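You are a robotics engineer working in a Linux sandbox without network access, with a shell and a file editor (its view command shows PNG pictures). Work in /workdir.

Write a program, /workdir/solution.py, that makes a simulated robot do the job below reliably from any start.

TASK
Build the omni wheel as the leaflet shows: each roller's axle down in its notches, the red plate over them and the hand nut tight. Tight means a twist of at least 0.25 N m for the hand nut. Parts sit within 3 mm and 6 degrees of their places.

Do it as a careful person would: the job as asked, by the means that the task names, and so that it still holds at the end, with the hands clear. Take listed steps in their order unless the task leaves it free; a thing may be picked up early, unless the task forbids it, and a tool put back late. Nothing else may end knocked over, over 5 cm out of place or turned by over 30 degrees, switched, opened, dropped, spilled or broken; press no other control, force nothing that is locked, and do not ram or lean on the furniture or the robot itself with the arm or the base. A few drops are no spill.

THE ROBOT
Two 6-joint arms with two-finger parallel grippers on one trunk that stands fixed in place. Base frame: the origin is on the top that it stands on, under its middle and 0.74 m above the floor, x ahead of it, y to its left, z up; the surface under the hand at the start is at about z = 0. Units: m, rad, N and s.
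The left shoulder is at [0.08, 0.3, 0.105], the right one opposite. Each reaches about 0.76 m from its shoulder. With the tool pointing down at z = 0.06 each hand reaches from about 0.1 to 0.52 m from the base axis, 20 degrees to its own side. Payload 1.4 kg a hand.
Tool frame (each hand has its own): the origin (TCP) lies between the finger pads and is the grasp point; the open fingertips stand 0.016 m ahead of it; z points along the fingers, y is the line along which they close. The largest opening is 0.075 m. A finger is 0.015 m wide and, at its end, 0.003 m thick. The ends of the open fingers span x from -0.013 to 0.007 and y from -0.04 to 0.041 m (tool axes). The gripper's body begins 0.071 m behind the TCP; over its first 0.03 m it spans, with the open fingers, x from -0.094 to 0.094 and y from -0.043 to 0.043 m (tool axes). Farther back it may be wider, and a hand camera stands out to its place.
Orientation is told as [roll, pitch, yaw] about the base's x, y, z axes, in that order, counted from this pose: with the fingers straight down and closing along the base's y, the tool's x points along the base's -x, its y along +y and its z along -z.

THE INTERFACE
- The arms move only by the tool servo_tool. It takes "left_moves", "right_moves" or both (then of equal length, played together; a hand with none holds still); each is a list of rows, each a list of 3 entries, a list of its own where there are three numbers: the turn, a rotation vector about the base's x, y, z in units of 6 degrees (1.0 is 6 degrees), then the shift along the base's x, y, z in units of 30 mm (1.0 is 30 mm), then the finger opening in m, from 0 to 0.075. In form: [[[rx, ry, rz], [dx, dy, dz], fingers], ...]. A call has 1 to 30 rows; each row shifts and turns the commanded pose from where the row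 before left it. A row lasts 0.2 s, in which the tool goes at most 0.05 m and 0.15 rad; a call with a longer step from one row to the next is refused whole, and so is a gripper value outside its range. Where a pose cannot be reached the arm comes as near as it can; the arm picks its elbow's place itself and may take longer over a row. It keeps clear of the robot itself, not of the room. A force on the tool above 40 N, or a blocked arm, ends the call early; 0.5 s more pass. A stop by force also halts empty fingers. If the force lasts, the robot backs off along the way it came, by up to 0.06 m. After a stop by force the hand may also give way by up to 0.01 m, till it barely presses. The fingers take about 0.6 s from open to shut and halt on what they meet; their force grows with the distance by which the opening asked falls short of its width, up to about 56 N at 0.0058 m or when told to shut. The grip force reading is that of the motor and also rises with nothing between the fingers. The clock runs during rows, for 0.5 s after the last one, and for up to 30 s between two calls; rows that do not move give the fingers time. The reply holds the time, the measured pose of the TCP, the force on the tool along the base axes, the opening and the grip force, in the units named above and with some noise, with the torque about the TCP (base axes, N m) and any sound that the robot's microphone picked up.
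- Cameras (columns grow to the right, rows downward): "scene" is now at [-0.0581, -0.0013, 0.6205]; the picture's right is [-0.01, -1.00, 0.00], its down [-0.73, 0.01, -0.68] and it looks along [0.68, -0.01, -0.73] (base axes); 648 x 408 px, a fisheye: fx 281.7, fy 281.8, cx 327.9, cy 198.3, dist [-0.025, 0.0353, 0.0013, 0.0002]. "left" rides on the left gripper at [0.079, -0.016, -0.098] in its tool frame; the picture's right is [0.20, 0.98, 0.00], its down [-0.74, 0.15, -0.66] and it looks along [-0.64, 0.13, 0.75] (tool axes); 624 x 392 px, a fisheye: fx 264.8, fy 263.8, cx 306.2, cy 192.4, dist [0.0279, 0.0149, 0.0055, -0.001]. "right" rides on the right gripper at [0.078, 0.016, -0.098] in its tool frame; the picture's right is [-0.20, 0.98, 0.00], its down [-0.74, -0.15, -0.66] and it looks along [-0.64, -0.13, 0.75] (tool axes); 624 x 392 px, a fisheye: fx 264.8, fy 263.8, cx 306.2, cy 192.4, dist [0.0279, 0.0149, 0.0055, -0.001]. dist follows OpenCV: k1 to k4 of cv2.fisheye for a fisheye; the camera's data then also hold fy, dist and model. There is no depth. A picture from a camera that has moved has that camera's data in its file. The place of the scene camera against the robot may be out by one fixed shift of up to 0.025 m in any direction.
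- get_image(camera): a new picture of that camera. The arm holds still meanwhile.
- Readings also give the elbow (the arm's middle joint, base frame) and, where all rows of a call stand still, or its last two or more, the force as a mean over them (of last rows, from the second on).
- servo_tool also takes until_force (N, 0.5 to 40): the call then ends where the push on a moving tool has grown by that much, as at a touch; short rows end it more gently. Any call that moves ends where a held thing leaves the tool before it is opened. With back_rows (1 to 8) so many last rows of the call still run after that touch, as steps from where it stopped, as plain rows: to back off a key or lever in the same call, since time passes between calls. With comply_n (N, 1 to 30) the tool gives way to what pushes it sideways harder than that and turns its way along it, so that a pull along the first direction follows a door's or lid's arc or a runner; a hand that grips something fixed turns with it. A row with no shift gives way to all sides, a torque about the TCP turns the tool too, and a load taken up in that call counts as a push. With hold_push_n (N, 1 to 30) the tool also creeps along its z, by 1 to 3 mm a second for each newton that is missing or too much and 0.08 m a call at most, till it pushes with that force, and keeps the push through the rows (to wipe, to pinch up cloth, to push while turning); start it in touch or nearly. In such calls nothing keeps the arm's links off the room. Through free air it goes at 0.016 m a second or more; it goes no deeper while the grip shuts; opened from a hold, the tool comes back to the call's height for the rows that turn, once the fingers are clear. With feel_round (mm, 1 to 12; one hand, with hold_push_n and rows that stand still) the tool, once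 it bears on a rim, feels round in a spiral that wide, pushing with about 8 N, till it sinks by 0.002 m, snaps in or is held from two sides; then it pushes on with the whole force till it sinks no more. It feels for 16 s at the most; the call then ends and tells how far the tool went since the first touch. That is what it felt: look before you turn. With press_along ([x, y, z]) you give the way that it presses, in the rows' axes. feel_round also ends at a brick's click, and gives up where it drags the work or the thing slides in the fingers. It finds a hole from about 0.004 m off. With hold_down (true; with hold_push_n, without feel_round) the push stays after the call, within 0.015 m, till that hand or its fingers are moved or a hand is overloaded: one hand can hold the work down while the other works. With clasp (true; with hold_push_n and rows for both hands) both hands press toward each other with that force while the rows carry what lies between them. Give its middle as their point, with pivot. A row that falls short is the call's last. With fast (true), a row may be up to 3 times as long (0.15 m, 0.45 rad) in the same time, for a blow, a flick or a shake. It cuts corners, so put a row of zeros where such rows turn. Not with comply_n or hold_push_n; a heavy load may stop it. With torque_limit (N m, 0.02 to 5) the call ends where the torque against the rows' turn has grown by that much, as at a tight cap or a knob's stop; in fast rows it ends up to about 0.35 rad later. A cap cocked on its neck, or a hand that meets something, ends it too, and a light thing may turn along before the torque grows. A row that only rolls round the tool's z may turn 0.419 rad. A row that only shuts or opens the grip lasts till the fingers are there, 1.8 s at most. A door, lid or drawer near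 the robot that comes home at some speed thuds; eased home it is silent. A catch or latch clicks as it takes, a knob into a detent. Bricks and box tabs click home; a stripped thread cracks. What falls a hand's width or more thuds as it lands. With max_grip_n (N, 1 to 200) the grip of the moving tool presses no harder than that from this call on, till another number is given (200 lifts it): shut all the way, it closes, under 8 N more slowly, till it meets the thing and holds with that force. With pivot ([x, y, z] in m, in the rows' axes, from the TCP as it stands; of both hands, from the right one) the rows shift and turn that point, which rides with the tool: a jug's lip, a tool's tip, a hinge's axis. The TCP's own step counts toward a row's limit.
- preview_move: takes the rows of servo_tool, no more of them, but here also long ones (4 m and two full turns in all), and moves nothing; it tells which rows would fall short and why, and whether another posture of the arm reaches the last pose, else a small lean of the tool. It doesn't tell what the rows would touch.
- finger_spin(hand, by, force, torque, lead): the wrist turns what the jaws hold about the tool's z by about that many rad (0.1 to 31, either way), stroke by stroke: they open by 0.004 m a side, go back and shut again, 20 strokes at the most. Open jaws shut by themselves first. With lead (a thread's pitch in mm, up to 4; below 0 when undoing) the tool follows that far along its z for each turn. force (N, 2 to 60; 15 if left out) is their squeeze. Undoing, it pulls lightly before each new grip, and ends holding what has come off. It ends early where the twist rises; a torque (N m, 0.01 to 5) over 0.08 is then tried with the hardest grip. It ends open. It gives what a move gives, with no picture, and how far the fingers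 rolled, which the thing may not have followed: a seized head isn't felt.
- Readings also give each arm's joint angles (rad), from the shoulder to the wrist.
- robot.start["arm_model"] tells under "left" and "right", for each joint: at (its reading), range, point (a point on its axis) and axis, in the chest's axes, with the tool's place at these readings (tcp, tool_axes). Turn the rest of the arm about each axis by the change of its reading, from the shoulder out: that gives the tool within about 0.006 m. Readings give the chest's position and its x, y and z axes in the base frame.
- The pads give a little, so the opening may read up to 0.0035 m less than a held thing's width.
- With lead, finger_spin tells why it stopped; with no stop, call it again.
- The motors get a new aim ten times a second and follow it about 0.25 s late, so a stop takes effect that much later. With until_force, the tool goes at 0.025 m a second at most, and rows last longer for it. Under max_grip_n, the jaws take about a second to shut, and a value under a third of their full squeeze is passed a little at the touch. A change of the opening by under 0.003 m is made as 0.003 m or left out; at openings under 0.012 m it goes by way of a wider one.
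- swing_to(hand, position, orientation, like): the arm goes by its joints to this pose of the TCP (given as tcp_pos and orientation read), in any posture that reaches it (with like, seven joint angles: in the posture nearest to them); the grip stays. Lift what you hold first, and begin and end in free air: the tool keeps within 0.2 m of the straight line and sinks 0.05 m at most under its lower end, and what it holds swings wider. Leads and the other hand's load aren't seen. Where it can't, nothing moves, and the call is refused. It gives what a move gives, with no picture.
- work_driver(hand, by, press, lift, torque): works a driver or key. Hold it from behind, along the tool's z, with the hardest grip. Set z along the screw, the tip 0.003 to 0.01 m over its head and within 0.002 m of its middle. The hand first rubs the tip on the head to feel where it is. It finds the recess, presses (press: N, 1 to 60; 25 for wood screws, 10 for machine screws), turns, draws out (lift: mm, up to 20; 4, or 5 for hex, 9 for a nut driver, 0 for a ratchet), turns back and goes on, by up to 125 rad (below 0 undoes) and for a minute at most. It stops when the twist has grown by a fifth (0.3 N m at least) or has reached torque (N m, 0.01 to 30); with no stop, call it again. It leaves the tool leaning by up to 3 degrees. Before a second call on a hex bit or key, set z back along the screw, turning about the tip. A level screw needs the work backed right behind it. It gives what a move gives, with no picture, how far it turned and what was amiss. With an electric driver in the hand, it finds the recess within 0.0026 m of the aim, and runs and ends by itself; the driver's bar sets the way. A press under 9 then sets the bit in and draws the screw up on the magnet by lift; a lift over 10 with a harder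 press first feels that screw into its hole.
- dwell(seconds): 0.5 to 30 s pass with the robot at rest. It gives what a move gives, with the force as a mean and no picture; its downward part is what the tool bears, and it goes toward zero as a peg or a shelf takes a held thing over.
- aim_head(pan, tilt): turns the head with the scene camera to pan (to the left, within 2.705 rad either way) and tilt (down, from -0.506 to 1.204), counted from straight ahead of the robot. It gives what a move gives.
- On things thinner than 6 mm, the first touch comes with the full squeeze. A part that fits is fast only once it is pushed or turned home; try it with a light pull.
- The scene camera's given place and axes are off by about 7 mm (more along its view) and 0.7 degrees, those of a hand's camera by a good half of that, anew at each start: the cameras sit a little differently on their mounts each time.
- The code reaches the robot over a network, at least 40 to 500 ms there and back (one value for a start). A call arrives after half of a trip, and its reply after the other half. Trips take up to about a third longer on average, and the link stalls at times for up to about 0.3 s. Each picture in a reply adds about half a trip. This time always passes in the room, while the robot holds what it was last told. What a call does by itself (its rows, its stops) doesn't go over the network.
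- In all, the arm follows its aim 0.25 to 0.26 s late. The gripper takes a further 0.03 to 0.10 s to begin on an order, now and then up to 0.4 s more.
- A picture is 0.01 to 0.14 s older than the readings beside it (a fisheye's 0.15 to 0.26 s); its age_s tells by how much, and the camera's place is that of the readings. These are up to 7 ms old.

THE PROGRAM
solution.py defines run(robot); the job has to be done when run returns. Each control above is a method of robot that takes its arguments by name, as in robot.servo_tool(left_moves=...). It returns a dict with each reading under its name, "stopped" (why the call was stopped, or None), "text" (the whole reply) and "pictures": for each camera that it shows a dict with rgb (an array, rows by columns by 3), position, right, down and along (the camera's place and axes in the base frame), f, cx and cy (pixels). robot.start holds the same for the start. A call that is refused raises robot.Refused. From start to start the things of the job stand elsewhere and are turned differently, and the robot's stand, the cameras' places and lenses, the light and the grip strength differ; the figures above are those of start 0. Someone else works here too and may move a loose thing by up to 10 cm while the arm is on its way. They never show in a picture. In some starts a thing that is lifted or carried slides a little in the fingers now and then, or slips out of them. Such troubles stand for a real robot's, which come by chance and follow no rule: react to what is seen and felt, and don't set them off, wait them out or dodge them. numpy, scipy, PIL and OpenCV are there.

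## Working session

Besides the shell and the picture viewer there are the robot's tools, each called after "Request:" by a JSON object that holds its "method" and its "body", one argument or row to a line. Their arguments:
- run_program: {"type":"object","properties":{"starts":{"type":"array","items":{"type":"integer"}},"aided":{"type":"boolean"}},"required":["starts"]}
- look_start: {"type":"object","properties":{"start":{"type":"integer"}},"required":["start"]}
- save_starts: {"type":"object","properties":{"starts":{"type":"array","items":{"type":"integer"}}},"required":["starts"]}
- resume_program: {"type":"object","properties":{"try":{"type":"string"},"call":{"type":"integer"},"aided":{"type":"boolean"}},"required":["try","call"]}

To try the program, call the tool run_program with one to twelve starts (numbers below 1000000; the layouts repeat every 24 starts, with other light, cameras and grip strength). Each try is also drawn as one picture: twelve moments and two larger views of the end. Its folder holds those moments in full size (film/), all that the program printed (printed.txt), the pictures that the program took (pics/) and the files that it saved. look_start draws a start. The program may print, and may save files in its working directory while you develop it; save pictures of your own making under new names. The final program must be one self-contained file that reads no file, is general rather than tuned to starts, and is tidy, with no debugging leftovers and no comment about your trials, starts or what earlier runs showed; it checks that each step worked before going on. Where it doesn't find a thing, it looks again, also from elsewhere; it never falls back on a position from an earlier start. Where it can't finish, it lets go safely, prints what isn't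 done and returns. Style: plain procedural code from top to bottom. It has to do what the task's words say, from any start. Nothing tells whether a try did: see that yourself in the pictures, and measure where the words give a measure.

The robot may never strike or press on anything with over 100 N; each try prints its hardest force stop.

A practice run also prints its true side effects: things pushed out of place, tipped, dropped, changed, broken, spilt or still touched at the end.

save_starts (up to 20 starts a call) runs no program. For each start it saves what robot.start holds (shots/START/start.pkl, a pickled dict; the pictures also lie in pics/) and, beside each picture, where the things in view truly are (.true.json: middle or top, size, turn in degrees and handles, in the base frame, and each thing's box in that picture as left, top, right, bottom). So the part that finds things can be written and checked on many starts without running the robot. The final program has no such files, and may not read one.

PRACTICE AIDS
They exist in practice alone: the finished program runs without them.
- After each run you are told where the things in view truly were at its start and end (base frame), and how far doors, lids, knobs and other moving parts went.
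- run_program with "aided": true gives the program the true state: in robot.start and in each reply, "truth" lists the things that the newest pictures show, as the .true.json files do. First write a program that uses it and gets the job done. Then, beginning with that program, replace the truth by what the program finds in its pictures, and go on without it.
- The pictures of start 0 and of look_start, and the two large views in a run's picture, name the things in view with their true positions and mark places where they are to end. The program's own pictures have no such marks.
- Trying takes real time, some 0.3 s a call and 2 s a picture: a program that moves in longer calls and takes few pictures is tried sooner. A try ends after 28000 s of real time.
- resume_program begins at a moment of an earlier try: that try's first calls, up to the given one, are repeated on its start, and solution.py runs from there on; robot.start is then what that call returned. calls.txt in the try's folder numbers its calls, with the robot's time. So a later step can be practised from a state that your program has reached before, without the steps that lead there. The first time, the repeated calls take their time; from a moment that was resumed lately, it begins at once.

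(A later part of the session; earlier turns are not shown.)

```bash
cd /workdir && cat src/c_motion.py src/d_look.py
```

```text
# ---------------------------------------------------------------- keeping clear of things

def true_joints(arm):
    return joints_for(arm, arm["read"]) + arm["errors"]


def tool_of(arm):
    return link_frames(arm, true_joints(arm))[-1]


def reachable(arm, joints, spare=0.0):
    read = joints - arm["errors"]
    return np.all((read > JOINT_LOW + spare) & (read < JOINT_HIGH - spare), axis=-1)


def arm_balls(arm, joints, opening):
    """Balls that cover an arm and what it holds: their middles for each row of joint angles, and their radii."""
    upper = [[0, 0, z, 50] for z in (150, 210, 264)]
    fore = [[x, 0, 60, 48] for x in (50, 115, 180, 245)]
    wrist = [[0, 0, -74, 48], [55, 0, -74, 38]]
    finger = np.array([[4.5, 1.5, 13.5, 2.5], [-2, 1.5, 13.5, 2.5], [3, 2.5, 4, 4], [-8, 2.5, 4, 4], [1, 3, -10, 6],
                       [-17, 3, -10, 6], [-2, 6, -27, 9], [-29, 6, -27, 9], [-6, 11, -50, 14], [-38, 11, -50, 14]])
    finger[:, 1] += opening / 2 / MM
    hand = [*finger, *finger * (1, -1, 1, 1), *([x, y, -87, 24] for x in (-76, -44, -12) for y in (-30, 0, 30)),
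            [-44, 0, -120, 40], [45, -16 * arm["side"], -106, 17], [86, -16 * arm["side"], -106, 20]]
    if arm["held"]:
        cloud = np.vstack(solid(arm["held"]["kind"]))
        corners = cloud[np.argmax(cloud @ prism(circle(1)[1::3], -1, 1).T, axis=0)]
        hand += [[*corner / MM, 1] for corner in apply(arm["held"]["pose"], corners)]
    groups = [np.array(group) * MM for group in (upper, fore, wrist, hand)]
    middles = [apply(frames, group[:, :3]) for frames, group in zip(link_frames(arm, joints), groups)]
    return np.concatenate(middles, axis=-2), np.vstack(groups)[:, 3]


def robot_balls(job, arms):
    """Rows of middle and radius of balls that cover the mast, the arms' bases and the given arms."""
    rows = [[0, 0, 0.025, 0.06]] + [[0.02 - 0.26 * z, 0, z, 0.035] for z in np.arange(0.1, 0.5, 0.04)]
    rows += [[*arm["base"][:2], z, 0.055] for arm in job["arms"] for z in (0.03, 0.1)]
    return np.vstack([rows] + [np.column_stack(arm_balls(arm, true_joints(arm), arm["width"])) for arm in arms])


def obstacles(job, arm, skip):
    """Upright cylinders that an arm must not touch, as rows of middle, radius and half height."""
    rows = list(robot_balls(job, [other for other in job["arms"] if other["name"] != arm["name"]])[:, [0, 1, 2, 3, 3]])
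    wheel = [[0, 0, 0, 70, 26], [0, 0, 0, 14, 52]]
    shapes = {"roller": [[-6, 0, 0, 12.5, 12], [6, 0, 0, 12.5, 12]], "nut": [[0, 0, 0, 20, 18]],
              "plate": [[0, 0, 0, 66, 8], [0, 0, 0, 21, 18]]}
    for thing in filter(None, job["things"] + [job["wheel"]]):
        if thing is not skip and believable(thing):
            shape = np.array(wheel if thing is job["wheel"] else shapes[thing["kind"]]) * MM
            rows += list(np.c_[apply(thing["pose"], shape[:, :3]), shape[:, 3:]])
    return np.array(rows, np.float32)


def outside(*sides):
    """The distance from a convex shape, given how far a point lies beyond sides that are square to each other."""
    return norm(np.maximum(sides, 0), axis=0) + np.minimum(np.max(sides, axis=0), 0)


def clearance(job, arm, joints, opening, skip=None):
    """For each row of joint angles, the arm's distance from the nearest obstacle and from the table."""
    middles, radii = arm_balls(arm, joints, opening)
    across, back, up = np.moveaxis(apply(inv(job["leaflet"]), middles), -1, 0)
    before = (up * LEAFLET[1] - back * LEAFLET[2]) / norm(LEAFLET[1:])
    gaps = outside(abs(across) - LEAFLET[0], np.maximum(before, up - LEAFLET[2]), back - 0.195)
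    gaps = np.minimum(gaps, job["edges"][1][0] - middles @ job["edges"][0][0])
    x, y, z = np.moveaxis(np.float32(middles), -1, 0)
    for at_x, at_y, at_z, radius, half in obstacles(job, arm, skip):
        gaps = np.minimum(gaps, outside(np.hypot(x - at_x, y - at_y) - radius, abs(z - at_z) - half))
    return (gaps - radii).min(axis=-1), (z - radii).min(axis=-1)


def backed(tool, distance):
    """A tool pose drawn back, halfway between straight up and along its fingers."""
    return pose(at=distance * unit(Z - tool[..., :3, 2])) @ tool


def effort(job, arm, tools, opening, skip=None):
    """How awkward each of some tool poses is to get to from above; infinite where it can't be done."""
    low, high = joints_for(arm, tools), joints_for(arm, backed(tools, HOVER))
    possible = reachable(arm, low, 0.06) & reachable(arm, high, 0.06)
    costs = np.full(len(tools), np.inf)
    if possible.any():
        low, high = low[possible], high[possible]
        gap, height = clearance(job, arm, low, opening, skip)
        gap = np.minimum(gap, clearance(job, arm, high, opening, skip)[0])
        cramped = 6 * np.maximum(1 - gap / (15 * MM), 0) ** 2 + 0.5 * np.maximum(1 - gap / (50 * MM), 0)
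        strained = np.sum([~reachable(arm, low, spare) for spare in (0.1, 0.15, 0.2, 0.3)], axis=0) / 2
        way = 0.15 * norm(high - true_joints(arm), axis=1)
        costs[possible] = np.where((gap > -3 * MM) & (height > -2 * MM), cramped + strained + way, np.inf)
    return costs


def joints_between(start, end):
    return np.linspace(start, end, 2 + int(norm((end - start) * JOINT_LEVERS) / 0.012))


def route(job, arm, goal, opening):
    """A short way to some joint angles that keeps well clear of everything, as a list of joint angles."""
    start = true_joints(arm)
    stops = start + job["random"].random((1500, 1)) * (goal - start)
    stops += job["random"].normal(0, (0.6, 0.6, 0.6, 0.5, 0.15, 0.7), stops.shape) * job["random"].random((1500, 1))
    stops = stops[reachable(arm, stops, 0.1)]

    def room(joints):
        gap, height = clearance(job, arm, joints, opening)
        return np.minimum(gap, height - 20 * MM)

    stops = np.vstack([start, goal, stops[room(stops) > 20 * MM][:60]])
    least = min(8 * MM, *room(stops[:2]) - 3 * MM)
    costs = norm((stops[:, None] - stops) * JOINT_LEVERS, axis=-1) + 0.02
    checked = set()
    while True:
        totals, previous = dijkstra(costs, indices=0, return_predecessors=True)
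        if not np.isfinite(totals[1]):
            raise RuntimeError(f"the {arm['name']} arm finds no free way")
        path = [1]
        while path[0] != 0:
            path.insert(0, previous[path[0]])
        legs = set(zip(path, path[1:])) - checked
        if not legs:
            return stops[path]
        for a, b in legs:
            gaps = room(joints_between(stops[a], stops[b]))
            costs[a, b] *= 1 + 12 * np.mean(np.maximum(1 - gaps / (28 * MM), 0) ** 2) if gaps.min() > least else np.inf
        checked |= legs


# ---------------------------------------------------------------- moving

def command(job, control, **arguments):
    """Calls one of the robot's controls and notes the readings of both arms."""
    reply = getattr(job["robot"], control)(**arguments)
    for arm in job["arms"]:
        orientation = Rotation.from_euler("xyz", reply[arm["name"] + "_orientation"]).as_matrix() @ DOWN
        arm["read"] = pose(orientation, reply[arm["name"] + "_tcp_pos"])
        arm["width"] = reply[arm["name"] + "_grip_width"]
        arm.setdefault("aim", arm["read"])
    return reply


def as_read(arm, tool):
    """What the arm reads when its tool truly has this pose."""
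    joints = joints_for(arm, tool)
    if not reachable(arm, joints, -0.05):
        raise RuntimeError(f"a pose is out of the {arm['name']} arm's reach")
    return link_frames(arm, joints - arm["errors"])[-1]


def follow(job, arm, tools, step=0.04, rest=1, **options):
    """Eases the tool through some poses, by at most a step each row, and rests there. Gives the last reply."""
    goals = [arm["aim"]] + [as_read(arm, tool) for tool in tools]
    legs = [difference(start, end) for start, end in zip(goals, goals[1:])]
    times = np.cumsum([0] + [max(norm(shift) / step, norm(spin) / 0.145, 1e-6) for shift, spin in legs])
    aims = [arm["aim"]]
    for phase in np.linspace(0, np.pi / 2, int(times[-1] * np.pi / 2) + 4)[1:] if legs else []:
        leg, share = divmod(np.interp(times[-1] * np.sin(phase) ** 2, times, np.arange(len(times))) - 1e-9, 1)
        aims.append(between(goals[int(leg)], goals[int(leg) + 1], share))
    aims += aims[-1:] * rest
    rows = [[(spin / (6 * DEG)).tolist(), (shift / (30 * MM)).tolist(), arm["opening"]]
            for shift, spin in map(difference, aims, aims[1:])]
    for first in range(0, len(rows), 30):
        reply = command(job, "servo_tool", **{arm["name"] + "_moves": rows[first:first + 30]}, **options)
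        if reply["stopped"]:
            break
    arm["aim"] = arm["read"] if reply["stopped"] else aims[-1]
    if reply["stopped"] or "hold_push_n" in options:
        arm["free moves"] = 0
    return reply


def move(job, arm, tools, step=0.04):
    """Moves through free air. There the arm rests close to the robot's aim, which tells where that aim is."""
    for _ in range(4):
        reply = follow(job, arm, tools, step)
        if reply["stopped"]:
            raise RuntimeError(f"the {arm['name']} arm was stopped: {reply['stopped']}")
        if arm["held"] and arm["width"] < 4 * MM:
            raise RuntimeError(f"the {arm['held']['kind']} slipped out of the fingers")
        shift, spin = difference(arm["aim"], arm["read"])
        debug("lag", shift / MM, spin / DEG)  #DBG
        arrived = norm(shift) < 6 * MM and norm(spin) < 3 * DEG
        arm["free moves"] = arm["free moves"] + 1 if arrived else 1
        arm["aim"] = between(arm["aim"], arm["read"], max(1 / arm["free moves"], 0.06))
        if arrived:
            return
        tools = tools[-1:]
    raise RuntimeError(f"the {arm['name']} arm fell short by {norm(shift) / MM:.0f} mm")


def travel(job, arm, tool, opening=WIDE_OPEN):
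    """Goes round whatever is in the way to a tool pose; empty fingers take the given opening."""
    if not arm["held"]:
        arm["opening"] = opening
    stops = route(job, arm, joints_for(arm, tool), max(arm["opening"], arm["width"] if arm["held"] else 0))
    joints = np.vstack([joints_between(start, end)[1:] for start, end in zip(stops, stops[1:])])
    move(job, arm, link_frames(arm, joints)[-1])


def set_fingers(job, arm, opening):
    arm["opening"] = float(min(opening, WIDE_OPEN))
    follow(job, arm, [], rest=2)


def park(job, arm, bearing=70 * DEG):
    """Takes an arm out of the way, to about this bearing from straight ahead toward its own side."""
    angle, reach, height = combinations(np.arange(-60, 131, 10) * DEG, [0.2, 0.25, 0.3], [0.09, 0.13])
    tools = pose(turn(Z, angle * arm["side"]), arm["base"]) @ pose(DOWN, np.c_[reach, 0 * reach, height])
    costs = 4 * effort(job, arm, raised(tools, -HOVER / 2), WIDE_OPEN) + 1.5 * abs(angle - bearing)
    if np.isfinite(costs.min()):
        travel(job, arm, tools[costs.argmin()])


# ---------------------------------------------------------------- looking with the head

def head_view(job):
    """A head picture in which the robot is masked, and so is all but the table once that is known."""
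    picture = job["robot"].get_image(camera="scene")["pictures"]["scene"]
    view = prepare(picture, stated_camera(picture) @ job["head error"])
    balls = robot_balls(job, job["arms"])
    sphere = unit(np.column_stack(combinations(*[np.linspace(-1, 1, 4)] * 3)))
    view["hidden"] = mask_of(view, pose(), balls[:, None, :3] + balls[:, None, 3:] * sphere) | job["off table"]
    return view


def find_room(job):
    """Aims the head over the table, and finds the leaflet and the table's edges."""
    for pan, tilt in [(-0.15, 1.0), (0.2, 0.9), (-0.5, 0.9)]:
        command(job, "aim_head", pan=pan, tilt=tilt)
        command(job, "dwell", seconds=0.5)
        job.update({"head error": pose(), "off table": False})
        view = head_view(job)
        bare = dict(view, hidden=np.zeros_like(view["hidden"]))
        view["camera"] = true_head_camera(bare, [arm["base"] for arm in job["arms"]])
        job["head error"] = inv(bare["camera"]) @ view["camera"]
        job["leaflet"] = find_leaflet(view)
        if job["leaflet"] is not None:
            leaflet = grown(leaflet_mask(view, job["leaflet"]), 1)
            job["edges"] = find_table(dict(view, hidden=view["hidden"] | leaflet), job["leaflet"])
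            ground = on_plane(view, np.dstack(np.indices(leaflet.shape)[::-1]), 0)
            job["off table"] = ~grown(~leaflet, 4) | (inside_table(job, ground) < -10 * MM)
            return
    raise RuntimeError("the leaflet and the table are not to be seen")


def inside_table(job, points):
    normals, distances = job["edges"]
    return np.min(distances - points @ normals.T, axis=-1)


def in_sight(view, kind, frame):
    """The share of a part that a picture would show."""
    return 1 - sample(view["hidden"], project(view, apply(frame, np.vstack(solid(kind)))), 1).mean()


def note_parts(job, view, kind, middle, half):
    """Brings the map of loose parts up to date. What a picture can't show stays where it was last seen."""
    def within(thing):
        return abs(thing["pose"][:2, 3] - middle[:2]).max() < half

    def outdated(thing):
        replaced = any(apart(thing, other) < 20 * MM for other in found)
        return thing["kind"] == kind and (replaced or within(thing) and in_sight(view, kind, thing["pose"]) > 0.9)

    found = [thing for thing in find_parts(view, kind, middle, half) if within(thing)]
    job["things"] = found + [thing for thing in job["things"] if not outdated(thing)]


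def survey(job, kinds=("roller", "plate", "nut")):
    """Looks over the whole table for the wheel, for loose parts and for bare places."""
    view, wheel = head_view(job), job["wheel"]
    kind, foot = (wheel["kind"], wheel["foot"]) if wheel else ("hub", 0.0)
    found = [thing for thing in find_parts(view, kind, *WHOLE_TABLE, foot) if believable(thing) and thing["seen"] > 0.4]
    if found and (not wheel or apart(wheel, found[0]) > 25 * MM):
        job["wheel"] = wheel = found[0]
    pixels = project(view, job["grid"])
    job["bare"] = np.where(sample(view["hidden"], pixels, 1) > 0, job["bare"], sample(view["table"], pixels) > 0.5)
    if wheel:
        view["hidden"] |= mask_of(view, raised(wheel["pose"], -foot), [prism(circle(70 * MM), 10 * MM, 22 * MM)])
    for kind in kinds:
        note_parts(job, view, kind, *WHOLE_TABLE)
    debug("survey", job, view)  #DBG


# ---------------------------------------------------------------- looking with a hand

def hand_view(job, arm):
    """A picture of a hand's camera in which the fingers are masked."""
    picture = job["robot"].get_image(camera=arm["name"])["pictures"][arm["name"]]
    stated_mount = arm.setdefault("stated mount", inv(arm["read"]) @ stated_camera(picture))
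    arm["read"] = stated_camera(picture) @ inv(stated_mount)
    view = prepare(picture, tool_of(arm) @ arm.setdefault("mount", stated_mount), close=True)
    view["hidden"] = grown(mask_of(view, tool_of(arm), finger_solid(arm["width"])), 3)
    return view


def find_mount(job, arm):
    """Finds how a camera truly sits on its hand, from where it sees the open fingers."""
    set_fingers(job, arm, WIDE_OPEN)
    for bearing in (70 * DEG, 0, -40 * DEG, 110 * DEG):
        view, edges = hand_view(job, arm), finger_outline(arm["width"])
        view["hidden"][:] = False
        fingers = fit_outline(view, "nut", lambda _: edges, tool_of(arm), [6 * MM] * 3 + [0.2 * DEG] * 3,
                              (20, 14, 10, 6, 3, 2, 1.5))
        debug("mount", arm, view, fingers)  #DBG
        if fingers["fit"] > 0.5:
            arm["mount"] = inv(fingers["pose"]) @ view["camera"]
            return
        park(job, arm, bearing)
    raise RuntimeError(f"the {arm['name']} camera doesn't make out its fingers")


def learn(arm, view, found, mapped):
    """A Kalman step on the joints' errors and on the pose of a part that lies still. Gives that pose.

    Unless it is the part that this hand saw last, it is taken to lie level and near its place on the map.
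    """
    read, in_camera = joints_for(arm, arm["read"]), inv(view["camera"]) @ found["pose"]
    spoked, covariance = found["kind"] in ("hub", "plate"), arm["covariance"]
    covariance[:6, :6] += np.eye(6) * (0.001**2 + 0.006**2 * norm(read - arm["last read"]))
    ray = np.r_[apply(inv(found["pose"]), view["camera"][:3, 3]), 0, 0, 0] * (0.003 if spoked else 0.012)
    noise = np.diag([0.25 * MM] * 3 + [0.2 * DEG if spoked else 2 * DEG] * 3) ** 2
    noise += np.outer(ray, ray) + 2 * found["covariance"]

    def compare():
        seen = link_frames(arm, read + arm["errors"] + 1e-5 * np.eye(7, 6, -1))[-1] @ arm["mount"] @ in_camera
        misses = np.array([to_vector(inv(arm["landmark"]) @ frame) for frame in seen])
        slopes = np.c_[(misses[0] - misses[1:]).T / 1e-5, np.eye(6)]
        return misses[0], slopes, inv(slopes @ covariance @ slopes.T + noise)

    miss, slopes, weight = compare()
    surprise = miss @ weight @ miss  #DBG
    if miss @ weight @ miss > 25:
        height = found["foot"] + REST_HEIGHT[found["kind"]]
        arm["landmark"] = pose(turn(Z, heading(found["pose"])), [*mapped[:2, 3], height])
        doubt = np.maximum([6 * MM, 6 * MM, 1.5 * MM, 0.7 * DEG, 0.7 * DEG, 1], 0.7 * abs(compare()[0]))
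        if found["kind"] == "hub":
            doubt[2:5] = 0.3 * MM, 0.1 * DEG, 0.1 * DEG
        covariance[6:], covariance[:, 6:] = 0, 0
        covariance[6:, 6:] = np.diag(doubt**2)
        miss, slopes, weight = compare()
    gain = covariance @ slopes.T @ weight
    covariance -= gain @ slopes @ covariance
    arm["covariance"] = (covariance + covariance.T) / 2
    arm["errors"] = arm["errors"] + gain[:6] @ miss
    arm["landmark"] = arm["landmark"] @ from_vector(gain[6:] @ miss)
    arm["last read"], view["camera"] = read, tool_of(arm) @ arm["mount"]
    debug("learn", arm, view, found, miss, surprise)  #DBG
    return view["camera"] @ in_camera if spoked else arm["landmark"]


def measure_held(arm, view):
    """Finds how the part lies in the fingers, and masks it in the picture."""
    held, tool = arm["held"], view["camera"] @ inv(arm["mount"])
    fronts = mask_of(view, tool, [piece[piece[:, 0] > 0] for piece in finger_solid(arm["width"])])
    near = dict(view, hidden=grown(fronts, 1)) if held["kind"] == "roller" else view
    found = measure(near, held["kind"], tool @ held["pose"])
    if found["fit"] < 0.8:
        again = measure(near, held["kind"], tool @ held["pose"], (20, 14, 9, 6, 4, 3, 2, 1.5))
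        found = max(found, again, key=lambda thing: thing["fit"])
    debug("held", arm, view, found)  #DBG
    if believable(found):
        held["pose"] = inv(tool) @ found["pose"]
    held["sure"] = believable(found)
    view["hidden"] |= grown(mask_of(view, tool @ held["pose"], solid(held["kind"])), 3)


def locate(job, arm, thing):
    """Measures a part with a hand's camera. Gives the picture, or None if the part isn't in it."""
    view, kind = hand_view(job, arm), thing["kind"]
    if arm["held"]:
        measure_held(arm, view)
    found = [dict(measure(view, kind, thing["pose"]), foot=thing["foot"])]
    if found[0]["fit"] < 0.85:
        found += find_parts(view, kind, thing["pose"][:3, 3], 0.05, thing["foot"])
    found = min(filter(believable, found), key=lambda other: apart(thing, other) - 0.04 * other["fit"], default=None)
    if not found:
        debug("missing", arm, view, thing)  #DBG
        return None
    alike = round((heading(thing["pose"]) - heading(found["pose"])) / SYMMETRY[kind]) * SYMMETRY[kind]
    found = dict(measure(view, kind, found["pose"] @ pose(turn(Z, alike)), (1.5,)), foot=thing["foot"])
    thing.update(found, pose=learn(arm, view, found, thing["pose"]))
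    return view


def must_locate(job, arm, thing):
    """Like locate, but a part that isn't there is struck off the map and the step is broken off."""
    view = locate(job, arm, thing)
    if view is None:
        job["things"] = [other for other in job["things"] if other is not thing]
        raise RuntimeError(f"the {thing['kind']} is not where it was last seen")
    return view


def off_seat(view, seat, roller):
    """How far a roller lies from a seat; the camera's sense of depth counts less than its sight across."""
    shift, ray = roller[:3, 3] - seat[:3, 3], unit(seat[:3, 3] - view["camera"][:3, 3])
    skew = 15 * MM * np.cross(roller[:3, 0], seat[:3, 0]) @ ray
    return norm([*shift - 0.7 * (shift @ ray) * ray, skew])


def check_seats(job, view):
    """Notes which of the seats in sight hold a roller, and which rollers lie loose on or by the hub."""
    hub = job["wheel"]["pose"]
    seats = hub @ seat_of(np.arange(8))
    for index, seat in enumerate(seats):
        if in_sight(view, "roller", seat) > 0.8:
            roller = measure(view, "roller", seat, (3, 2, 1.5, 1.5))
            job["filled"][index] = roller["fit"] > 0.5 and off_seat(view, seat, roller["pose"]) < 1.8 * MM
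            debug("seat", index, view, seat, roller)  #DBG
    for seat in seats[job["filled"]]:
        view["hidden"] |= grown(mask_of(view, seat, solid("roller")), 3)
    note_parts(job, view, "roller", hub[:3, 3], 0.09)
    debug("seats", job)  #DBG


def inspect_wheel(job, arm, views):
    """Looks at the wheel from several sides, which also trues up the arm. Gives the pictures."""
    pictures, rolls = [], []
    for _ in range(views):
        yaw, pitch, ahead = combinations(np.arange(24) * 15 * DEG, [0, 15 * DEG, 30 * DEG], [0.02, 0.04])
        middle = job["wheel"]["pose"][:3, 3] * (1, 1, 0)
        tools = pose(turn(Z, yaw), middle) @ pose(turn(Y, pitch) @ DOWN, np.outer(ahead + 0.06 * pitch, X) + 0.09 * Z)
        roll = joints_for(arm, tools)[:, 5]
        costs = effort(job, arm, tools, WIDE_OPEN) + 4 * abs(pitch - (20 * DEG if len(rolls) % 2 else 0)) - 20 * ahead
        costs += sum(5 * np.exp(-(roll - other) ** 2) for other in rolls)
        if not np.isfinite(costs.min()):
            raise RuntimeError("the hand can't get over the wheel")
        rolls.append(roll[costs.argmin()])
        travel(job, arm, tools[costs.argmin()])
        pictures.append(must_locate(job, arm, job["wheel"]))
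        if job["wheel"]["kind"] == "hub":
            check_seats(job, pictures[-1])
    return pictures
```

```bash
cd /workdir && cat src/e_job.py src/z_dev.py dev/x1.py build.sh dev/ed.py dev/show.py dev/load.py
```

```text
# ---------------------------------------------------------------- fetching parts

def grasps(kind, yaw, pitch, lean):
    """Tool poses in a part's frame that have it between the pads, with the fingertips just clear of the ground."""
    rotations = turn(Z, yaw) @ turn(X, lean) @ turn(Y, pitch) @ DOWN
    on_part, on_pad, ground = {"roller": (0, (-2.5, 0, 8), -12), "plate": (13, (0.5, 0, 12.5), 7.3),
                               "nut": (11, (-0.5, 0, 9), 0)}[kind]
    places = on_part * Z - rotations @ on_pad
    tips = np.column_stack(combinations([-4, 7], [-22, 22], [16]))
    lowest = places[:, 2] + (rotations[:, 2] @ tips.T).min(axis=1)
    return pose(rotations, (places + np.outer(np.maximum(ground + 2.2 - lowest, 0), Z)) * MM)


def choose_grasp(job, arm, thing):
    """The cost of the best grasp, its pose in the part's frame, and the opening for it."""
    kind, choices = thing["kind"], []
    yaw, pitch, lean = combinations(np.arange(24) * 15 * DEG, np.array([25, 10, 0, -10, -20, -30, -38, -45, -50, -54]) * DEG,
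                                    np.array([0, -10, 10] if kind == "roller" else [0]) * DEG)
    askew = abs(np.sin(yaw)) if kind == "roller" else abs(np.sin(3 * yaw)) * (kind == "nut")
    holds = grasps(kind, yaw, pitch, lean)
    costs = abs(pitch) / (15 * DEG) + abs(lean) / (7 * DEG) + (askew > 0.1) * (3 + 2 * askew)
    costs += job["random"].random(len(costs)) * sum(apart(thing, other) < 30 * MM for other in job["missed"])
    for group, opening in [(askew < 0.1, GRIP_WIDTH[kind] + 14 * MM), (askew > 0.1, 56 * MM)]:
        totals = costs[group] + effort(job, arm, thing["pose"] @ holds[group], opening, thing) if group.any() else []
        choices += [(total, hold, opening) for total, hold in zip(totals, holds[group])]
    return min(choices, key=lambda choice: choice[0])


def pick_up(job, arm, thing):
    """Hovers over a part till it is seen to lie still, then takes it and lifts it."""
    for _ in range(6):
        cost, hold, opening = choose_grasp(job, arm, thing)
        if not np.isfinite(cost):
            raise RuntimeError(f"the {arm['name']} hand can't get at the {thing['kind']}")
        expected = thing["pose"]
        debug("grasp", arm, thing, cost, hold)  #DBG
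        travel(job, arm, backed(expected @ hold, HOVER), opening)
        must_locate(job, arm, thing)
        shift, spin = difference(expected, thing["pose"])
        if norm(shift) < 5 * MM and norm(spin) < 8 * DEG:
            break
    move(job, arm, [backed(thing["pose"] @ hold, 22 * MM)], 10 * MM)
    expected = thing["pose"]
    must_locate(job, arm, thing)
    if norm(difference(expected, thing["pose"])[0]) > 5 * MM:
        raise RuntimeError(f"the {thing['kind']} doesn't lie still")
    move(job, arm, [backed(thing["pose"] @ hold, 15 * MM), thing["pose"] @ hold], 5 * MM)
    hand_view(job, arm)  #DBG
    set_fingers(job, arm, 0)
    if not GRIP_WIDTH[thing["kind"]] - 6 * MM < arm["width"] < 46 * MM:
        raise RuntimeError(f"the fingers missed the {thing['kind']}")
    job["things"] = [other for other in job["things"] if other is not thing]
    arm["held"] = {"kind": thing["kind"], "pose": inv(tool_of(arm)) @ thing["pose"]}
    hand_view(job, arm)  #DBG
    move(job, arm, [raised(tool_of(arm), 5 * MM), backed(tool_of(arm), HOVER)], 12 * MM)
    measure_held(arm, hand_view(job, arm))


def let_go(job, arm, gap):
    """Stops pressing, parts the fingers by a gap and draws them back."""
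    tool = tool_of(arm)
    follow(job, arm, [tool], rest=0)
    arm["held"] = None
    set_fingers(job, arm, arm["width"] + gap)
    move(job, arm, [backed(tool, HOVER)], 12 * MM)


def put_down(job, arm):
    """Lays what a hand holds on a bare place of the table where the building arm can take it squarely."""
    kind, builder = arm["held"]["kind"], dict(job["builder"], held=None)
    room = cv2.distanceTransform(np.uint8(job["bare"]), cv2.DIST_L2, 5)[::4, ::4] * 5 * MM
    places = job["grid"][::4, ::4] + REST_HEIGHT[kind] * Z
    costs = 150 * np.maximum(RADIUS[kind] + 25 * MM - room, 0) + 3 * norm(places - tool_of(arm)[:3, 3], axis=-1)
    costs += 40 * np.maximum(RADIUS[kind] + 0.1 - inside_table(job, places), 0)
    costs += 40 * np.maximum(abs(norm(places - builder["base"], axis=-1) - 0.32) - 0.1, 0)
    index, yaw = combinations(np.argsort(costs.ravel())[:150], np.arange(12) * 30 * DEG)
    spots = pose(turn(Z, yaw), places.reshape(-1, 3)[index])
    tools = spots @ inv(arm["held"]["pose"])
    costs = costs.ravel()[index] + effort(job, arm, raised(tools, 4 * MM), arm["width"] + 12 * MM)
    square = grasps(kind, *combinations(np.arange(0, 359 * DEG, max(SYMMETRY[kind], 90 * DEG)), [0], [0]))
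    best = np.argsort(costs)[:300]
    alone = dict(job, arms=[builder])
    costs = costs[best] + np.min([effort(alone, builder, spots[best] @ hold, 56 * MM) for hold in square], axis=0)
    if not np.isfinite(costs.min()):
        raise RuntimeError(f"there is no place to put the {kind} down")
    tool = tools[best[costs.argmin()]]
    debug("put", arm, spots[best[costs.argmin()]], costs.min())  #DBG
    travel(job, arm, backed(tool, HOVER))
    follow(job, arm, [raised(tool, 10 * MM), raised(tool, -8 * MM)], 8 * MM)
    thing = {"kind": kind, "pose": tool_of(arm) @ arm["held"]["pose"], "foot": 0.0, "fit": 1, "seen": 1}
    debug("down", thing)  #DBG
    let_go(job, arm, 14 * MM)
    job["things"].append(thing)


def search(job, kind, round_):
    """Moves the arms elsewhere, so that all three cameras see other parts of the table."""
    for arm in job["arms"]:
        park(job, arm, [120, 20, -30, 80, 50, -10][round_ % 6] * DEG)
        if kind != "hub":
            view = hand_view(job, arm)
            view["hidden"] |= leaflet_mask(view, job["leaflet"])
            view["hidden"] |= mask_of(view, job["wheel"]["pose"], [prism(circle(85 * MM), 0, 30 * MM)])
            note_parts(job, view, kind, tool_of(arm)[:3, 3], 0.2)


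def next_part(job, kind):
    """The loose part of a kind that is easiest to get, and the arm to get it with."""
    for round_ in range(7):
        survey(job)
        choices = [(np.inf, None, None)]
        for thing in [thing for thing in job["things"] if thing["kind"] == kind]:
            misses = sum(apart(thing, other) < 30 * MM for other in job["missed"])
            sure = believable(thing) and (kind != "nut" or thing["fit"] > 0.85)
            if sure or round_ > 1 and not misses:
                extra = 4 * misses + 10 * (1 - thing["fit"]) + 30 * min(apart(thing, job["wheel"]), 0.15)
                extra -= 100 * (apart(thing, job["wheel"]) < 80 * MM)
                choices += [(choose_grasp(job, arm, thing)[0] + extra + 5 * (arm is not job["builder"]), arm, thing)
                            for arm in job["arms"]]
        cost, arm, thing = min(choices, key=lambda choice: choice[0])
        if np.isfinite(cost):
            return arm, thing
        search(job, kind, round_)
    raise RuntimeError(f"no loose {kind} is to be found within reach")


def held_squarely(arm):
    """Whether the part lies in the fingers so that it can be fitted."""
    held = arm["held"]
    axis, wanted, limit = (0, X, 25 * DEG) if held["kind"] == "roller" else (2, Z, 7 * DEG)
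    askew = held["kind"] == "roller" and abs(held["pose"][1, 0]) > 0.17
    return held["sure"] and not askew and abs(held["pose"][:3, axis] @ wanted) > np.cos(limit)


def fetch(job, kind):
    """Gets a part squarely into the building hand, by way of a nearer place on the table if need be."""
    for _ in range(12):
        arm, thing = next_part(job, kind)
        if arm is not job["builder"]:
            park(job, job["builder"], 20 * DEG)
        job["sought"] = thing
        pick_up(job, arm, thing)
        job["sought"] = None
        if arm is job["builder"] and held_squarely(arm):
            return
        put_down(job, arm)
        if arm is not job["builder"]:
            park(job, arm)
    raise RuntimeError(f"no {kind} could be taken squarely")


# ---------------------------------------------------------------- building the wheel

def come_over(job, arm, places, costs, height):
    """Carries the held part to a height over the best of some places on the wheel. Gives that place."""
    tools = job["wheel"]["pose"] @ places @ inv(arm["held"]["pose"])
    costs = costs + effort(job, arm, tools, arm["width"] + 8 * MM, job["wheel"])
    if not np.isfinite(costs.min()):
        raise RuntimeError(f"the hand can't bring the {arm['held']['kind']} to its place")
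    travel(job, arm, raised(tools[costs.argmin()], height))
    return places[costs.argmin()]


def line_up(job, arm, place, height):
    """Brings the held part to a height over its place on the wheel, by sight. Gives the tool pose that fits it."""
    for _ in range(4):
        must_locate(job, arm, job["wheel"])
        goal = job["wheel"]["pose"] @ place
        tool = goal @ inv(arm["held"]["pose"])
        shift, spin = difference(tool_of(arm) @ arm["held"]["pose"], raised(goal, height))
        debug("line", height, shift, spin)  #DBG
        if norm(shift[:2]) > 25 * MM or not arm["held"]["sure"]:
            break
        if norm(shift * (1, 1, 0.3)) < 1.5 * MM and norm(spin) < 3 * DEG:
            return tool
        move(job, arm, [raised(tool, height - min(shift[2], 0) / 2), raised(tool, height)], 8 * MM)
    raise RuntimeError(f"the {arm['held']['kind']} could not be lined up with its place")


def seat_roller(job, arm):
    fetch(job, "roller")
    index, flip, lean = combinations(np.flatnonzero(~job["filled"]), [0, np.pi], np.array([0, -10, 10, -18, 18]) * DEG)
    places = seat_of(index) @ pose(turn(Z, flip) @ turn(X, lean))
    place = come_over(job, arm, places, abs(lean) / (6 * DEG), HOVER)
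    for _ in range(3):
        tool = line_up(job, arm, place, 18 * MM)
        follow(job, arm, [raised(tool, 16 * MM), raised(tool, -5 * MM)], 3 * MM)
        view = must_locate(job, arm, job["wheel"])
        debug("line", 0, *difference(tool_of(arm) @ arm["held"]["pose"], job["wheel"]["pose"] @ place))  #DBG
        if off_seat(view, job["wheel"]["pose"] @ place, tool_of(arm) @ arm["held"]["pose"]) < 2 * MM:
            let_go(job, arm, 8 * MM)
            check_seats(job, must_locate(job, arm, job["wheel"]))
            return
        move(job, arm, [raised(tool, 18 * MM)], 5 * MM)
    raise RuntimeError("the roller doesn't go down into its notches")


def begin(robot):
    arms = [{"name": name, "side": side, "base": np.array([0.06, 0.3 * side, 0]), "opening": WIDE_OPEN, "held": None,
             "errors": np.zeros(6), "covariance": np.diag([0.01] + [0.04] * 5 + [0] * 6) ** 2, "landmark": pose(),
             "last read": np.zeros(6), "free moves": 1} for name, side in (("left", 1), ("right", -1))]
    grid = table_grid(*WHOLE_TABLE, 5 * MM)
    return {"robot": robot, "arms": arms, "random": np.random.default_rng(0), "wheel": None, "things": [],
            "missed": [], "sought": None, "filled": np.zeros(8, bool), "grid": grid,
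            "bare": np.zeros(grid.shape[:2], bool)}


def get_ready(job):
    find_room(job)
    survey(job)
    for arm in job["arms"]:
        find_mount(job, arm)
    for round_ in range(6):
        if job["wheel"]:
            break
        search(job, "hub", round_)
        survey(job)
    else:
        raise RuntimeError("the hub is not to be found")
    job["builder"], helper = sorted(job["arms"], key=lambda arm: norm(arm["base"] - job["wheel"]["pose"][:3, 3]))
    park(job, helper)
    inspect_wheel(job, job["builder"], 4)


import pickle as _pk, time as _tm, traceback as _tb, os as _os, builtins as _bi
np.set_printoptions(precision=1, suppress=True, linewidth=220)
_S = {"n": 0, "truth": [], "pic": 0, "t0": _tm.time(), "seat": []}
_log = open("dbg.txt", "w", buffering=1)
def dlog(*a): _bi.print(f"[{_S['n']}]", *a, file=_log)
def print(*a):
    dlog("##", *a)
    if a[0] not in ("square", "table"): _bi.print(f"[{_S['n']}]", *a)
class _Proxy:
    def __init__(s, r): s._r = r; s.start = r.start; s.Refused = r.Refused
    def __getattr__(s, name):
        def call(**k):
            r = getattr(s._r, name)(**k); _S["n"] += 1
            if name == "get_image": _S["truth"] = r.get("truth", []); _S["pic"] += 1
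            else:
                h = "left" if "left_moves" in k or k.get("hand") == "left" else "right"; rows = k.get(h + "_moves", [])
                o = {a: b for a, b in k.items() if "moves" not in a}
                dlog("  >", name[:5], h[0], len(rows), np.sum([x[1] for x in rows], 0) * 30, o or "", "t", r.get("time"), np.array(r[h + "_tcp_pos"]) * 1000, "F", r[h + "_ft_force"], "Tz", r[h + "_torque"][2], "w", r[h + "_grip_width"], r["stopped"] or "",
                     *[l for l in r["text"].split("\n") if l and not l.startswith(("left_", "right_", "left j", "right j", "time", "chest", "head pan"))])
            return r
        return call
def _true(kind, at):
    c = [t for t in _S["truth"] if t["name"].endswith(kind)]
    return min(c, key=lambda t: norm(t["centre"] - at)) if c else None
def _mm(T): v = to_vector(T); return np.r_[v[:3] / MM, v[3:] / DEG]
def _keep(tag, view, **k):
    if KEEP:
        _os.makedirs("v", exist_ok=True)
        pic = {a: view[a] for a in ("f", "fy", "cx", "cy", "dist", "position", "right", "down", "along")}
        _pk.dump(dict(pic=pic, png=cv2.imencode(".png", view["rgb"])[1], camera=view["camera"], close=view["close"], hidden=np.packbits(view["hidden"]), truth=_S["truth"], **k), open(f"v/{_S['n']:04d}_{tag}.pkl", "wb"))
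def debug(tag, *a):
    if tag == "survey":
        job, view = a; dlog("survey", *[f"{t['kind'][0]}{t['fit']:.2f}{(t['pose'][:2,3]*1000).round()}" for t in filter(None, [job["wheel"]] + job["things"])]); _keep(tag, view, things=job["things"])
    elif tag == "mount":
        arm, view, f = a; dlog("mount", arm["name"], round(f["fit"], 2), _mm(inv(tool_of(arm)) @ f["pose"])); _keep(tag, view, arm=arm)
    elif tag == "learn":
        arm, view, f, miss, sur = a; L = arm["landmark"]; t = _true(f["kind"], L[:3, 3])
        dlog("learn", f["kind"], f"fit {f['fit']:.2f} seen {f['seen']:.2f} sur {sur:.0f} miss", np.r_[miss[:3] / MM, miss[3:] / DEG], "err", arm["errors"] / DEG, "at", _mm(L), (t["centre"], t["yaw"], t["tilt"]) if t else "")
        _keep(tag, view, arm=arm, things=[dict(f, pose=L)])
    elif tag == "held":
        arm, view, f = a; H = arm["mount"] @ inv(view["camera"]) @ f["pose"]; t = _true(f["kind"], f["pose"][:3, 3])
        dlog("held", f["kind"], f"fit {f['fit']:.2f} seen {f['seen']:.2f}", H[:3, 3] / MM, "axis", H[:3, 0 if f["kind"] == "roller" else 2] / DEG, "was", arm["held"]["pose"][:3, 3] / MM, "at", f["pose"][:3, 3] / MM, (t["centre"], t["yaw"], t["tilt"]) if t else ""); _keep(tag, view, arm=arm, things=[f])
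    elif tag == "missing":
        arm, view, t = a; dlog("missing", t["kind"], _mm(t["pose"])); _keep(tag, view, arm=arm, things=[t])
    elif tag == "seat":
        i, view, seat, r = a; _S["seat"].append(f"{i}:{r['fit']:.2f}/{off_seat(view, seat, r['pose'])/MM:.1f}" if r["fit"] else f"{i}:-")
    elif tag == "seats":
        dlog("seats", a[0]["filled"] * 1, *_S["seat"]); _S["seat"] = []
    elif tag == "grasp":
        arm, t, c, hold = a; dlog("grasp", arm["name"], t["kind"], _mm(t["pose"]), round(c, 1), Rotation.from_matrix(hold[:3, :3] @ DOWN).as_euler("ZXY", True))
    elif tag == "line":
        R = tool_of(_S["job"]["builder"])[:3, :3]; dlog("line", a[0] / MM, a[1] @ R / MM, a[2] @ R / DEG)
    elif tag == "put": dlog("put", a[0]["name"], _mm(a[1]), round(a[2], 1))
    elif tag == "down": dlog("down", _mm(a[0]["pose"]))
    elif tag == "mark":
        job = a[0]; _S["job"] = job; dlog("MARK", *a[1:], round(_tm.time() - _S["t0"])); _pk.dump({k: v for k, v in job.items() if k != "robot"}, open(f"job{_S['n']}.pkl", "wb"))
    else: dlog(tag, *a)
def restore(robot, path):
    job = _pk.load(open(path, "rb")); job["robot"] = _Proxy(robot); _S["job"] = job; _S["n"] = int(path.split("job")[-1][:-4]); return job
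KEEP = True
def run(robot):
    job = begin(_Proxy(robot)); _S["job"] = job
    try:
        get_ready(job)
        for k in range(8):
            debug("mark", job, "roller", k)
            seat_roller(job, job["builder"])
        debug("mark", job, "end")
    except Exception: print(_tb.format_exc())
#!/bin/bash
# usage: build.sh extra.py  -> development solution.py
cd /workdir; cat src/[a-y]_*.py src/z_dev.py "$@" > solution.py; python -m py_compile solution.py
def edit(f,*pairs):
    p='/workdir/src/'+f;s=open(p).read()
    for a,b in zip(pairs[::2],pairs[1::2]):
        assert s.count(a)==1,(s.count(a),a);s=s.replace(a,b)
    open(p,'w').write(s)
def func(f,name,text):
    import re
    p='/workdir/src/'+f;s=open(p).read();a=s.index('\ndef '+name+'(')+1;b=s.index('\n\n\n',a)
    open(p,'w').write(s[:a]+text.strip('\n')+s[b:] if text else s[:a]+s[b+3:])
from load import *
import sys
def loadview(f):
    d=pickle.load(open(f,'rb'));rgb=cv2.imdecode(d['png'],1);v=prepare(dict(d['pic'],rgb=rgb),d['camera'],d['close']);v['hidden']=np.unpackbits(d['hidden'])[:rgb.size//3].reshape(rgb.shape[:2])>0
    return v,d
if __name__=='__main__':
    run=glob.glob('/workdir/runs/'+sys.argv[1])[0];half=int(sys.argv[2]);T=[]
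    for k in sys.argv[3:]:
        n,_,tag=k.partition('_');f=sorted(glob.glob(f'{run}/v/{int(n):04d}_{tag}*'))[0];v,d=loadview(f)
        v['rgb']=v['rgb'].copy();v['rgb'][v['hidden']&grown(~v['hidden'],1)]=(0,255,255)
        im=overlay(v,d.get('things',[]),half,(320 if len(sys.argv)<10 else 240)/half,None if half<150 and d.get('things') else (312,196));cv2.putText(im,f.split('/')[-1],(5,20),0,.6,(0,255,0),1);T.append(im)
    sheet(T,min(len(T),3 if len(sys.argv)<10 else 4))
import glob,pickle,time
exec(compile(''.join(open(f).read() for f in sorted(glob.glob('/workdir/src/[a-y]_*.py'))),'/workdir/dev/all.py','exec'))
open('/workdir/dev/all.py','w').write(''.join(open(f).read() for f in sorted(glob.glob('/workdir/src/[a-y]_*.py'))))
np.set_printoptions(precision=1,suppress=True,linewidth=200)

def overlay(v,things,half=110,z=2.2,centre=None):
    P=[in_picture(v,t['pose'],*outline_of(t['kind'])(apply(inv(t['pose']),v['camera'][:3,3]))) for t in things]
    u=(P[0][0].mean(0) if centre is None else np.array(centre))-half
    im=cv2.warpAffine(v['rgb'][:,:,::-1].copy(),np.float32([[z,0,-u[0]*z],[0,z,-u[1]*z]]),(int(2*half*z),)*2,flags=cv2.INTER_CUBIC)
    for t,(px,n) in zip(things,P):
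        o,f=find_edges(v[t['kind']],px,n,1.5);h=sample(v['hidden'],px,1)>0
        for p,ok,hh in zip(px,(abs(o)<.7)&(f>3.2),h): cv2.circle(im,tuple(((p-u)*z).round().astype(int)),1,(255,0,0) if hh else (0,200,0) if ok else (255,0,255),-1)
    return im
def sheet(T,cols,name='m.png'):
    T=list(T)+[T[0]*0]*(-len(T)%cols);cv2.imwrite('/workdir/dev/'+name,np.vstack([np.hstack(T[k:k+cols]) for k in range(0,len(T),cols)]))
```

```bash
cd /workdir && ls runs | tail -5; tail -n 75 runs/011_start21/dbg.txt | cut -c1-230
```

```text
007_start13
008_start21
009_start21
010_start21
011_start21
[156] learn roller fit 1.00 seen 1.00 sur 6669 miss [-8.3 -3.4 -2.1 -1.  -1.1 -0. ] err [-1.1  0.8 -0.1  2.  -0.1  3.4] at [394.7 149.6  11.8   0.   -0.1  39.1] ([0.395, 0.154, 0.012], -140.0, 0)
[156] grasp right roller [394.7 149.6  11.8   0.   -0.1  39.1] 2.1 [ -0.   0. -30.]
[157]   > servo r 4 [-4.  -7.  -2.3]  t 314.3 [373.  153.4  75.1] F [3.7, 4.8, 1.2] Tz 0.05 w 0.0375 
[157] lag [-1.3  0.9 -2.6] [-0.1  0.3  0.2]
[158] learn roller fit 1.00 seen 1.00 sur 1 miss [-0.9  0.7  1.5  0.3 -0.3  0.2] err [-1.1  0.9 -0.   2.  -0.1  3.3] at [394.3 149.2  11.9   0.   -0.2  39.1] ([0.395, 0.154, 0.012], -140.0, 0)
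[159]   > servo r 8 [  5.2   5.  -25.7]  t 317.7 [379.  157.4  56.7] F [-1.0, -1.3, 1.2] Tz -0.02 w 0.0375 
[159] lag [-0.5 -0.1  4.9] [ 0.4 -0.  -0. ]
[160] learn roller fit 1.00 seen 1.00 sur 1 miss [-0.8  0.1 -0.7  0.5 -0.2  0.3] err [-1.1  0.8 -0.1  2.  -0.1  3.4] at [394.2 149.1  11.9   0.1  -0.2  39.2] ([0.395, 0.154, 0.012], -140.0, 0)
[161]   > servo r 11 [  4.2   3.7 -22.2]  t 321.8 [382.3 161.2  34.6] F [-1.5, -1.4, 0.0] Tz -0.02 w 0.0375 
[161] lag [-1.3 -0.   4.7] [ 0.3 -0.1 -0.2]
[163]   > servo r 2 [0. 0. 0.]  t 324.1 [382.2 161.5  32.8] F [-2.2, -3.7, -0.1] Tz 0.01 w 0.022 
[165]   > servo r 10 [-11.5  -8.9  50.1]  t 327.9 [371.6 151.6  72.7] F [0.2, -0.7, -2.1] Tz 0.08 w 0.022 
[165] lag [-0.4 -0.7 -7.6] [-0.6  0.6  0. ]
[166]   > servo r 5 [0.4 0.7 7.6]  t 329.9 [372.1 151.9  80. ] F [-0.6, -0.7, -0.2] Tz 0.05 w 0.022 
[166] lag [ 0.1 -0.4 -0.3] [-0.2 -0.1  0. ]
[167] held roller fit 0.98 seen 0.61 [-2.5 -0.4 15.1] axis [-51.6   0.1  25. ] was [-0.8 -1.1 12.5] at [385.9 142.1  57.5] ([0.385, 0.144, 0.059], -140.0, 4)
[167] put right [140. 100.  12.   0.   0.  90.] 1.2
[168]   > servo r 14 [-241.5  -62.3    0.6]  t 334.7 [131.8  90.3  86. ] F [1.1, 1.9, 1.4] Tz -0.07 w 0.022 
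[168] lag [1.3 0.5 5.3] [ 0.4 -0.  -0.6]
[169]   > servo r 15 [ -0.4  11.8 -58.3]  t 338.8 [131.5 101.4  33.4] F [-0.4, 0.1, 1.3] Tz -0.03 w 0.022 
[169] down [141.  100.1  13.3   0.7  -0.9  89.7]
[170]   > servo r 3 [ 0.9 -0.3  9.2]  t 340.4 [131.9 100.2  35.2] F [0.6, 1.8, -1.6] Tz 0.02 w 0.022 
[171]   > servo r 2 [0. 0. 0.]  t 342.4 [131.7 101.5  36.6] F [0.6, 1.8, -0.1] Tz 0.0 w 0.036 
[172]   > servo r 10 [ -0.2 -12.3  48.4]  t 345.5 [130.8  88.4  83. ] F [-0.3, 0.6, -1.8] Tz -0.04 w 0.036 
[172] lag [-0.5 -0.7  1.2] [ 0.4  0.  -0.1]
[173] survey h0.98[266. -84.] n0.82[326. 265.] n0.73[-94. 289.] n0.62[425. 212.] n0.45[  40. -214.] n0.42[-93. 319.] r1.00[256. 227.] r1.00[184. 247.] n0.65[ 281. -156.] p0.97[ 260. -551.] n0.46[  40. -242.] n0.90[485.  51.] n0.42
[173] grasp right roller [141.  100.1  13.3   0.7  -0.9  89.7] 0.3 [-0.  0.  0.]
[174]   > servo r 8 [ 0.3 18.2 -6.7]  t 350.3 [131.7 108.5  81.9] F [-0.4, -4.5, -1.8] Tz 0.01 w 0.039 
[174] lag [0.2 1.3 6.5] [1.2 0.4 0.2]
[175]   > servo r 4 [-0.2 -1.3 -6.5]  t 352.1 [131.4 106.7  76.4] F [0.9, -0.4, 0.5] Tz 0.03 w 0.039 
[175] lag [-0.1 -0.5  1. ] [ 0.  -0.  -0.1]
[176] learn roller fit 0.97 seen 1.00 sur 7287 miss [-5.4 -1.6  0.1  0.9 -0.7  0. ] err [-1.   0.9 -0.3  1.9 -0.1  3.3] at [142.   96.2  12.    0.1  -0.   90.5] ([0.146, 0.094, 0.012], -89.0, 9)
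[177]   > servo r 8 [  2.   -3.9 -30. ]  t 355.6 [133.  103.4  46.1] F [-0.5, 1.6, 0.8] Tz 0.0 w 0.039 
[177] lag [-0.5  0.4  0.2] [-0.1 -0.2 -0.2]
[178] learn roller fit 0.96 seen 1.00 sur 2 miss [-1.2 -0.9  0.9 -0.2 -2.9  0.3] err [-0.9  1.  -0.3  2.  -0.1  3.4] at [142.1  95.3  12.1   0.2  -0.1  90.7] ([0.146, 0.094, 0.012], -89.0, 9)
[179]   > servo r 10 [  1.1  -0.8 -21.6]  t 359.5 [134.  102.8  26.1] F [0.1, -0.1, 1.3] Tz -0.02 w 0.039 
[179] lag [-0.5  0.5  1.7] [-0.2 -0.3 -0.2]
[181]   > servo r 2 [0. 0. 0.]  t 361.9 [133.9 102.4  25.3] F [-0.1, -0.4, 0.3] Tz 0.0 w 0.0225 
[183]   > servo r 10 [ 0.1 -1.4 50. ]  t 365.7 [134.1  99.5  68.4] F [0.5, 0.1, -1.9] Tz -0.02 w 0.0225 
[183] lag [-0.3 -1.5 -6.5] [-0.7  0.2  0.1]
[184]   > servo r 4 [0.3 1.5 6.5]  t 367.6 [134.9 101.7  77.2] F [-0.7, -2.1, -1.4] Tz 0.0 w 0.0225 
[184] lag [0.5 0.7 2.3] [-0.  -0.1  0.1]
[185] held roller fit 0.95 seen 0.59 [-2.2  0.   7.2] axis [-57.2   1.   -2.6] was [-2.5 -0.5  8.9] at [143.1  94.   65.6] ([0.148, 0.095, 0.064], -88.0, 7)
[186]   > servo r 15 [ 184.2 -199.1   -2.5]  t 372.8 [320.7 -94.6  75.7] F [1.4, 2.2, 0.5] Tz -0.02 w 0.0225 
[186] lag [1.8 3.2 2.1] [ 0.4 -0.2 -0.1]
[187] held roller fit 0.94 seen 0.62 [-2.8 -0.1  8.1] axis [-57.    1.9  -5.5] was [-2.2  0.   7.2] at [ 322.  -103.2   64.4] ([0.327, -0.097, 0.066], -113.0, 9)
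[187] learn hub fit 1.00 seen 0.75 sur 6941 miss [ 1.9 -0.8 -0.4  0.  -0.1  0. ] err [-0.8  0.9 -0.3  2.1 -0.1  3.4] at [267.  -84.3  -0.    0.   -0.   22.6] ([0.272, -0.078, 0.026], 113.0, 0)
[187] line 18.0 [ 1.7 -1.4 33.1] [-0.2  3.1  0.7]
[188]   > servo r 10 [  1.3  -0.9 -32.3]  t 376.6 [320.7 -97.4  46.1] F [0.0, 1.1, 0.9] Tz -0.01 w 0.0225 
[188] lag [-0.1  0.2  4.2] [ 0.5 -0.5  0.1]
[189] held roller fit 0.95 seen 0.62 [-2.6 -0.   7.8] axis [-57.1   1.4  -4.4] was [-2.8 -0.1  8.1] at [ 320.7 -107.    36. ] ([0.327, -0.102, 0.038], -113.0, 9)
[189] learn hub fit 0.99 seen 0.72 sur 2 miss [-1.   0.9 -0.3 -0.2  0.1  0.2] err [-1.   0.9 -0.3  2.1 -0.   3.3] at [266.8 -83.9  -0.    0.    0.   22.5] ([0.272, -0.078, 0.026], 113.0, 0)
[189] line 18.0 [-1.   1.6  4.5] [ 1.8 -0.5 -0.5]
[190]   > servo r 4 [-1.4  0.8 -1.5]  t 379.3 [319.3 -97.3  41.4] F [2.8, 1.0, 0.9] Tz 0.0 w 0.0225 
[190] lag [-0.1 -0.5 -0.1] [-0.   0.5 -0.1]
[191] held roller fit 0.95 seen 0.62 [-2.7 -0.1  8. ] axis [-57.1   1.5  -5.1] was [-2.6 -0.   7.8] at [ 320.2 -107.4   31. ] ([0.326, -0.102, 0.032], -113.0, 8)
[191] learn hub fit 0.98 seen 0.71 sur 2 miss [-0.3  0.9  0.   0.  -0.1  0.1] err [-1.1  1.  -0.3  2.1 -0.1  3.3] at [266.6 -84.   -0.    0.    0.   22.4] ([0.272, -0.078, 0.026], 113.0, 0)
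[191] line 18.0 [-1.7  1.3 -0.8] [-0.4  0.2 -0.2]
[192]   > servo r 4 [-0.5  0.8  0.3]  t 382.0 [319.3 -97.8  42.9] F [-1.6, -1.3, 1.3] Tz -0.02 w 0.0225 
[192] lag [ 0.4 -1.7  1.2] [ 0.1 -0.4 -0.1]
[193] held roller fit 0.95 seen 0.62 [-2.9 -0.1  8.2] axis [-57.    1.7  -5.7] was [-2.7 -0.1  8. ] at [ 320.7 -108.2   32.3] ([0.327, -0.102, 0.034], -113.0, 8)
[193] learn hub fit 0.98 seen 0.70 sur 0 miss [-0.1 -0.1 -0.1  0.  -0.   0. ] err [-1.1  1.  -0.3  2.1 -0.1  3.3] at [266.6 -84.   -0.    0.    0.   22.4] ([0.272, -0.078, 0.026], 113.0, 0)
[193] line 18.0 [-1.5  1.4  0.6] [-0.6  0.8  0.1]
[194]   > servo r 4 [-0.1 -0.  -0.1]  t 384.6 [319.2 -97.6  43.2] F [-1.5, -2.1, -1.6] Tz 0.0 w 0.0225 
[194] lag [ 0.3 -1.2  1.3] [ 0.  -0.1  0.1]
[194] ## Traceback (most recent call last):
  File "solution.py", line 1242, in run
    seat_roller(job, job["builder"])
    ~~~~~~~~~~~^^^^^^^^^^^^^^^^^^^^^
  File "solution.py", line 1137, in seat_roller
    tool = line_up(job, arm, place, 18 * MM)
  File "solution.py", line 1128, in line_up
    raise RuntimeError(f"the {arm['held']['kind']} could not be lined up with its place")
RuntimeError: the roller could not be lined up with its place
```

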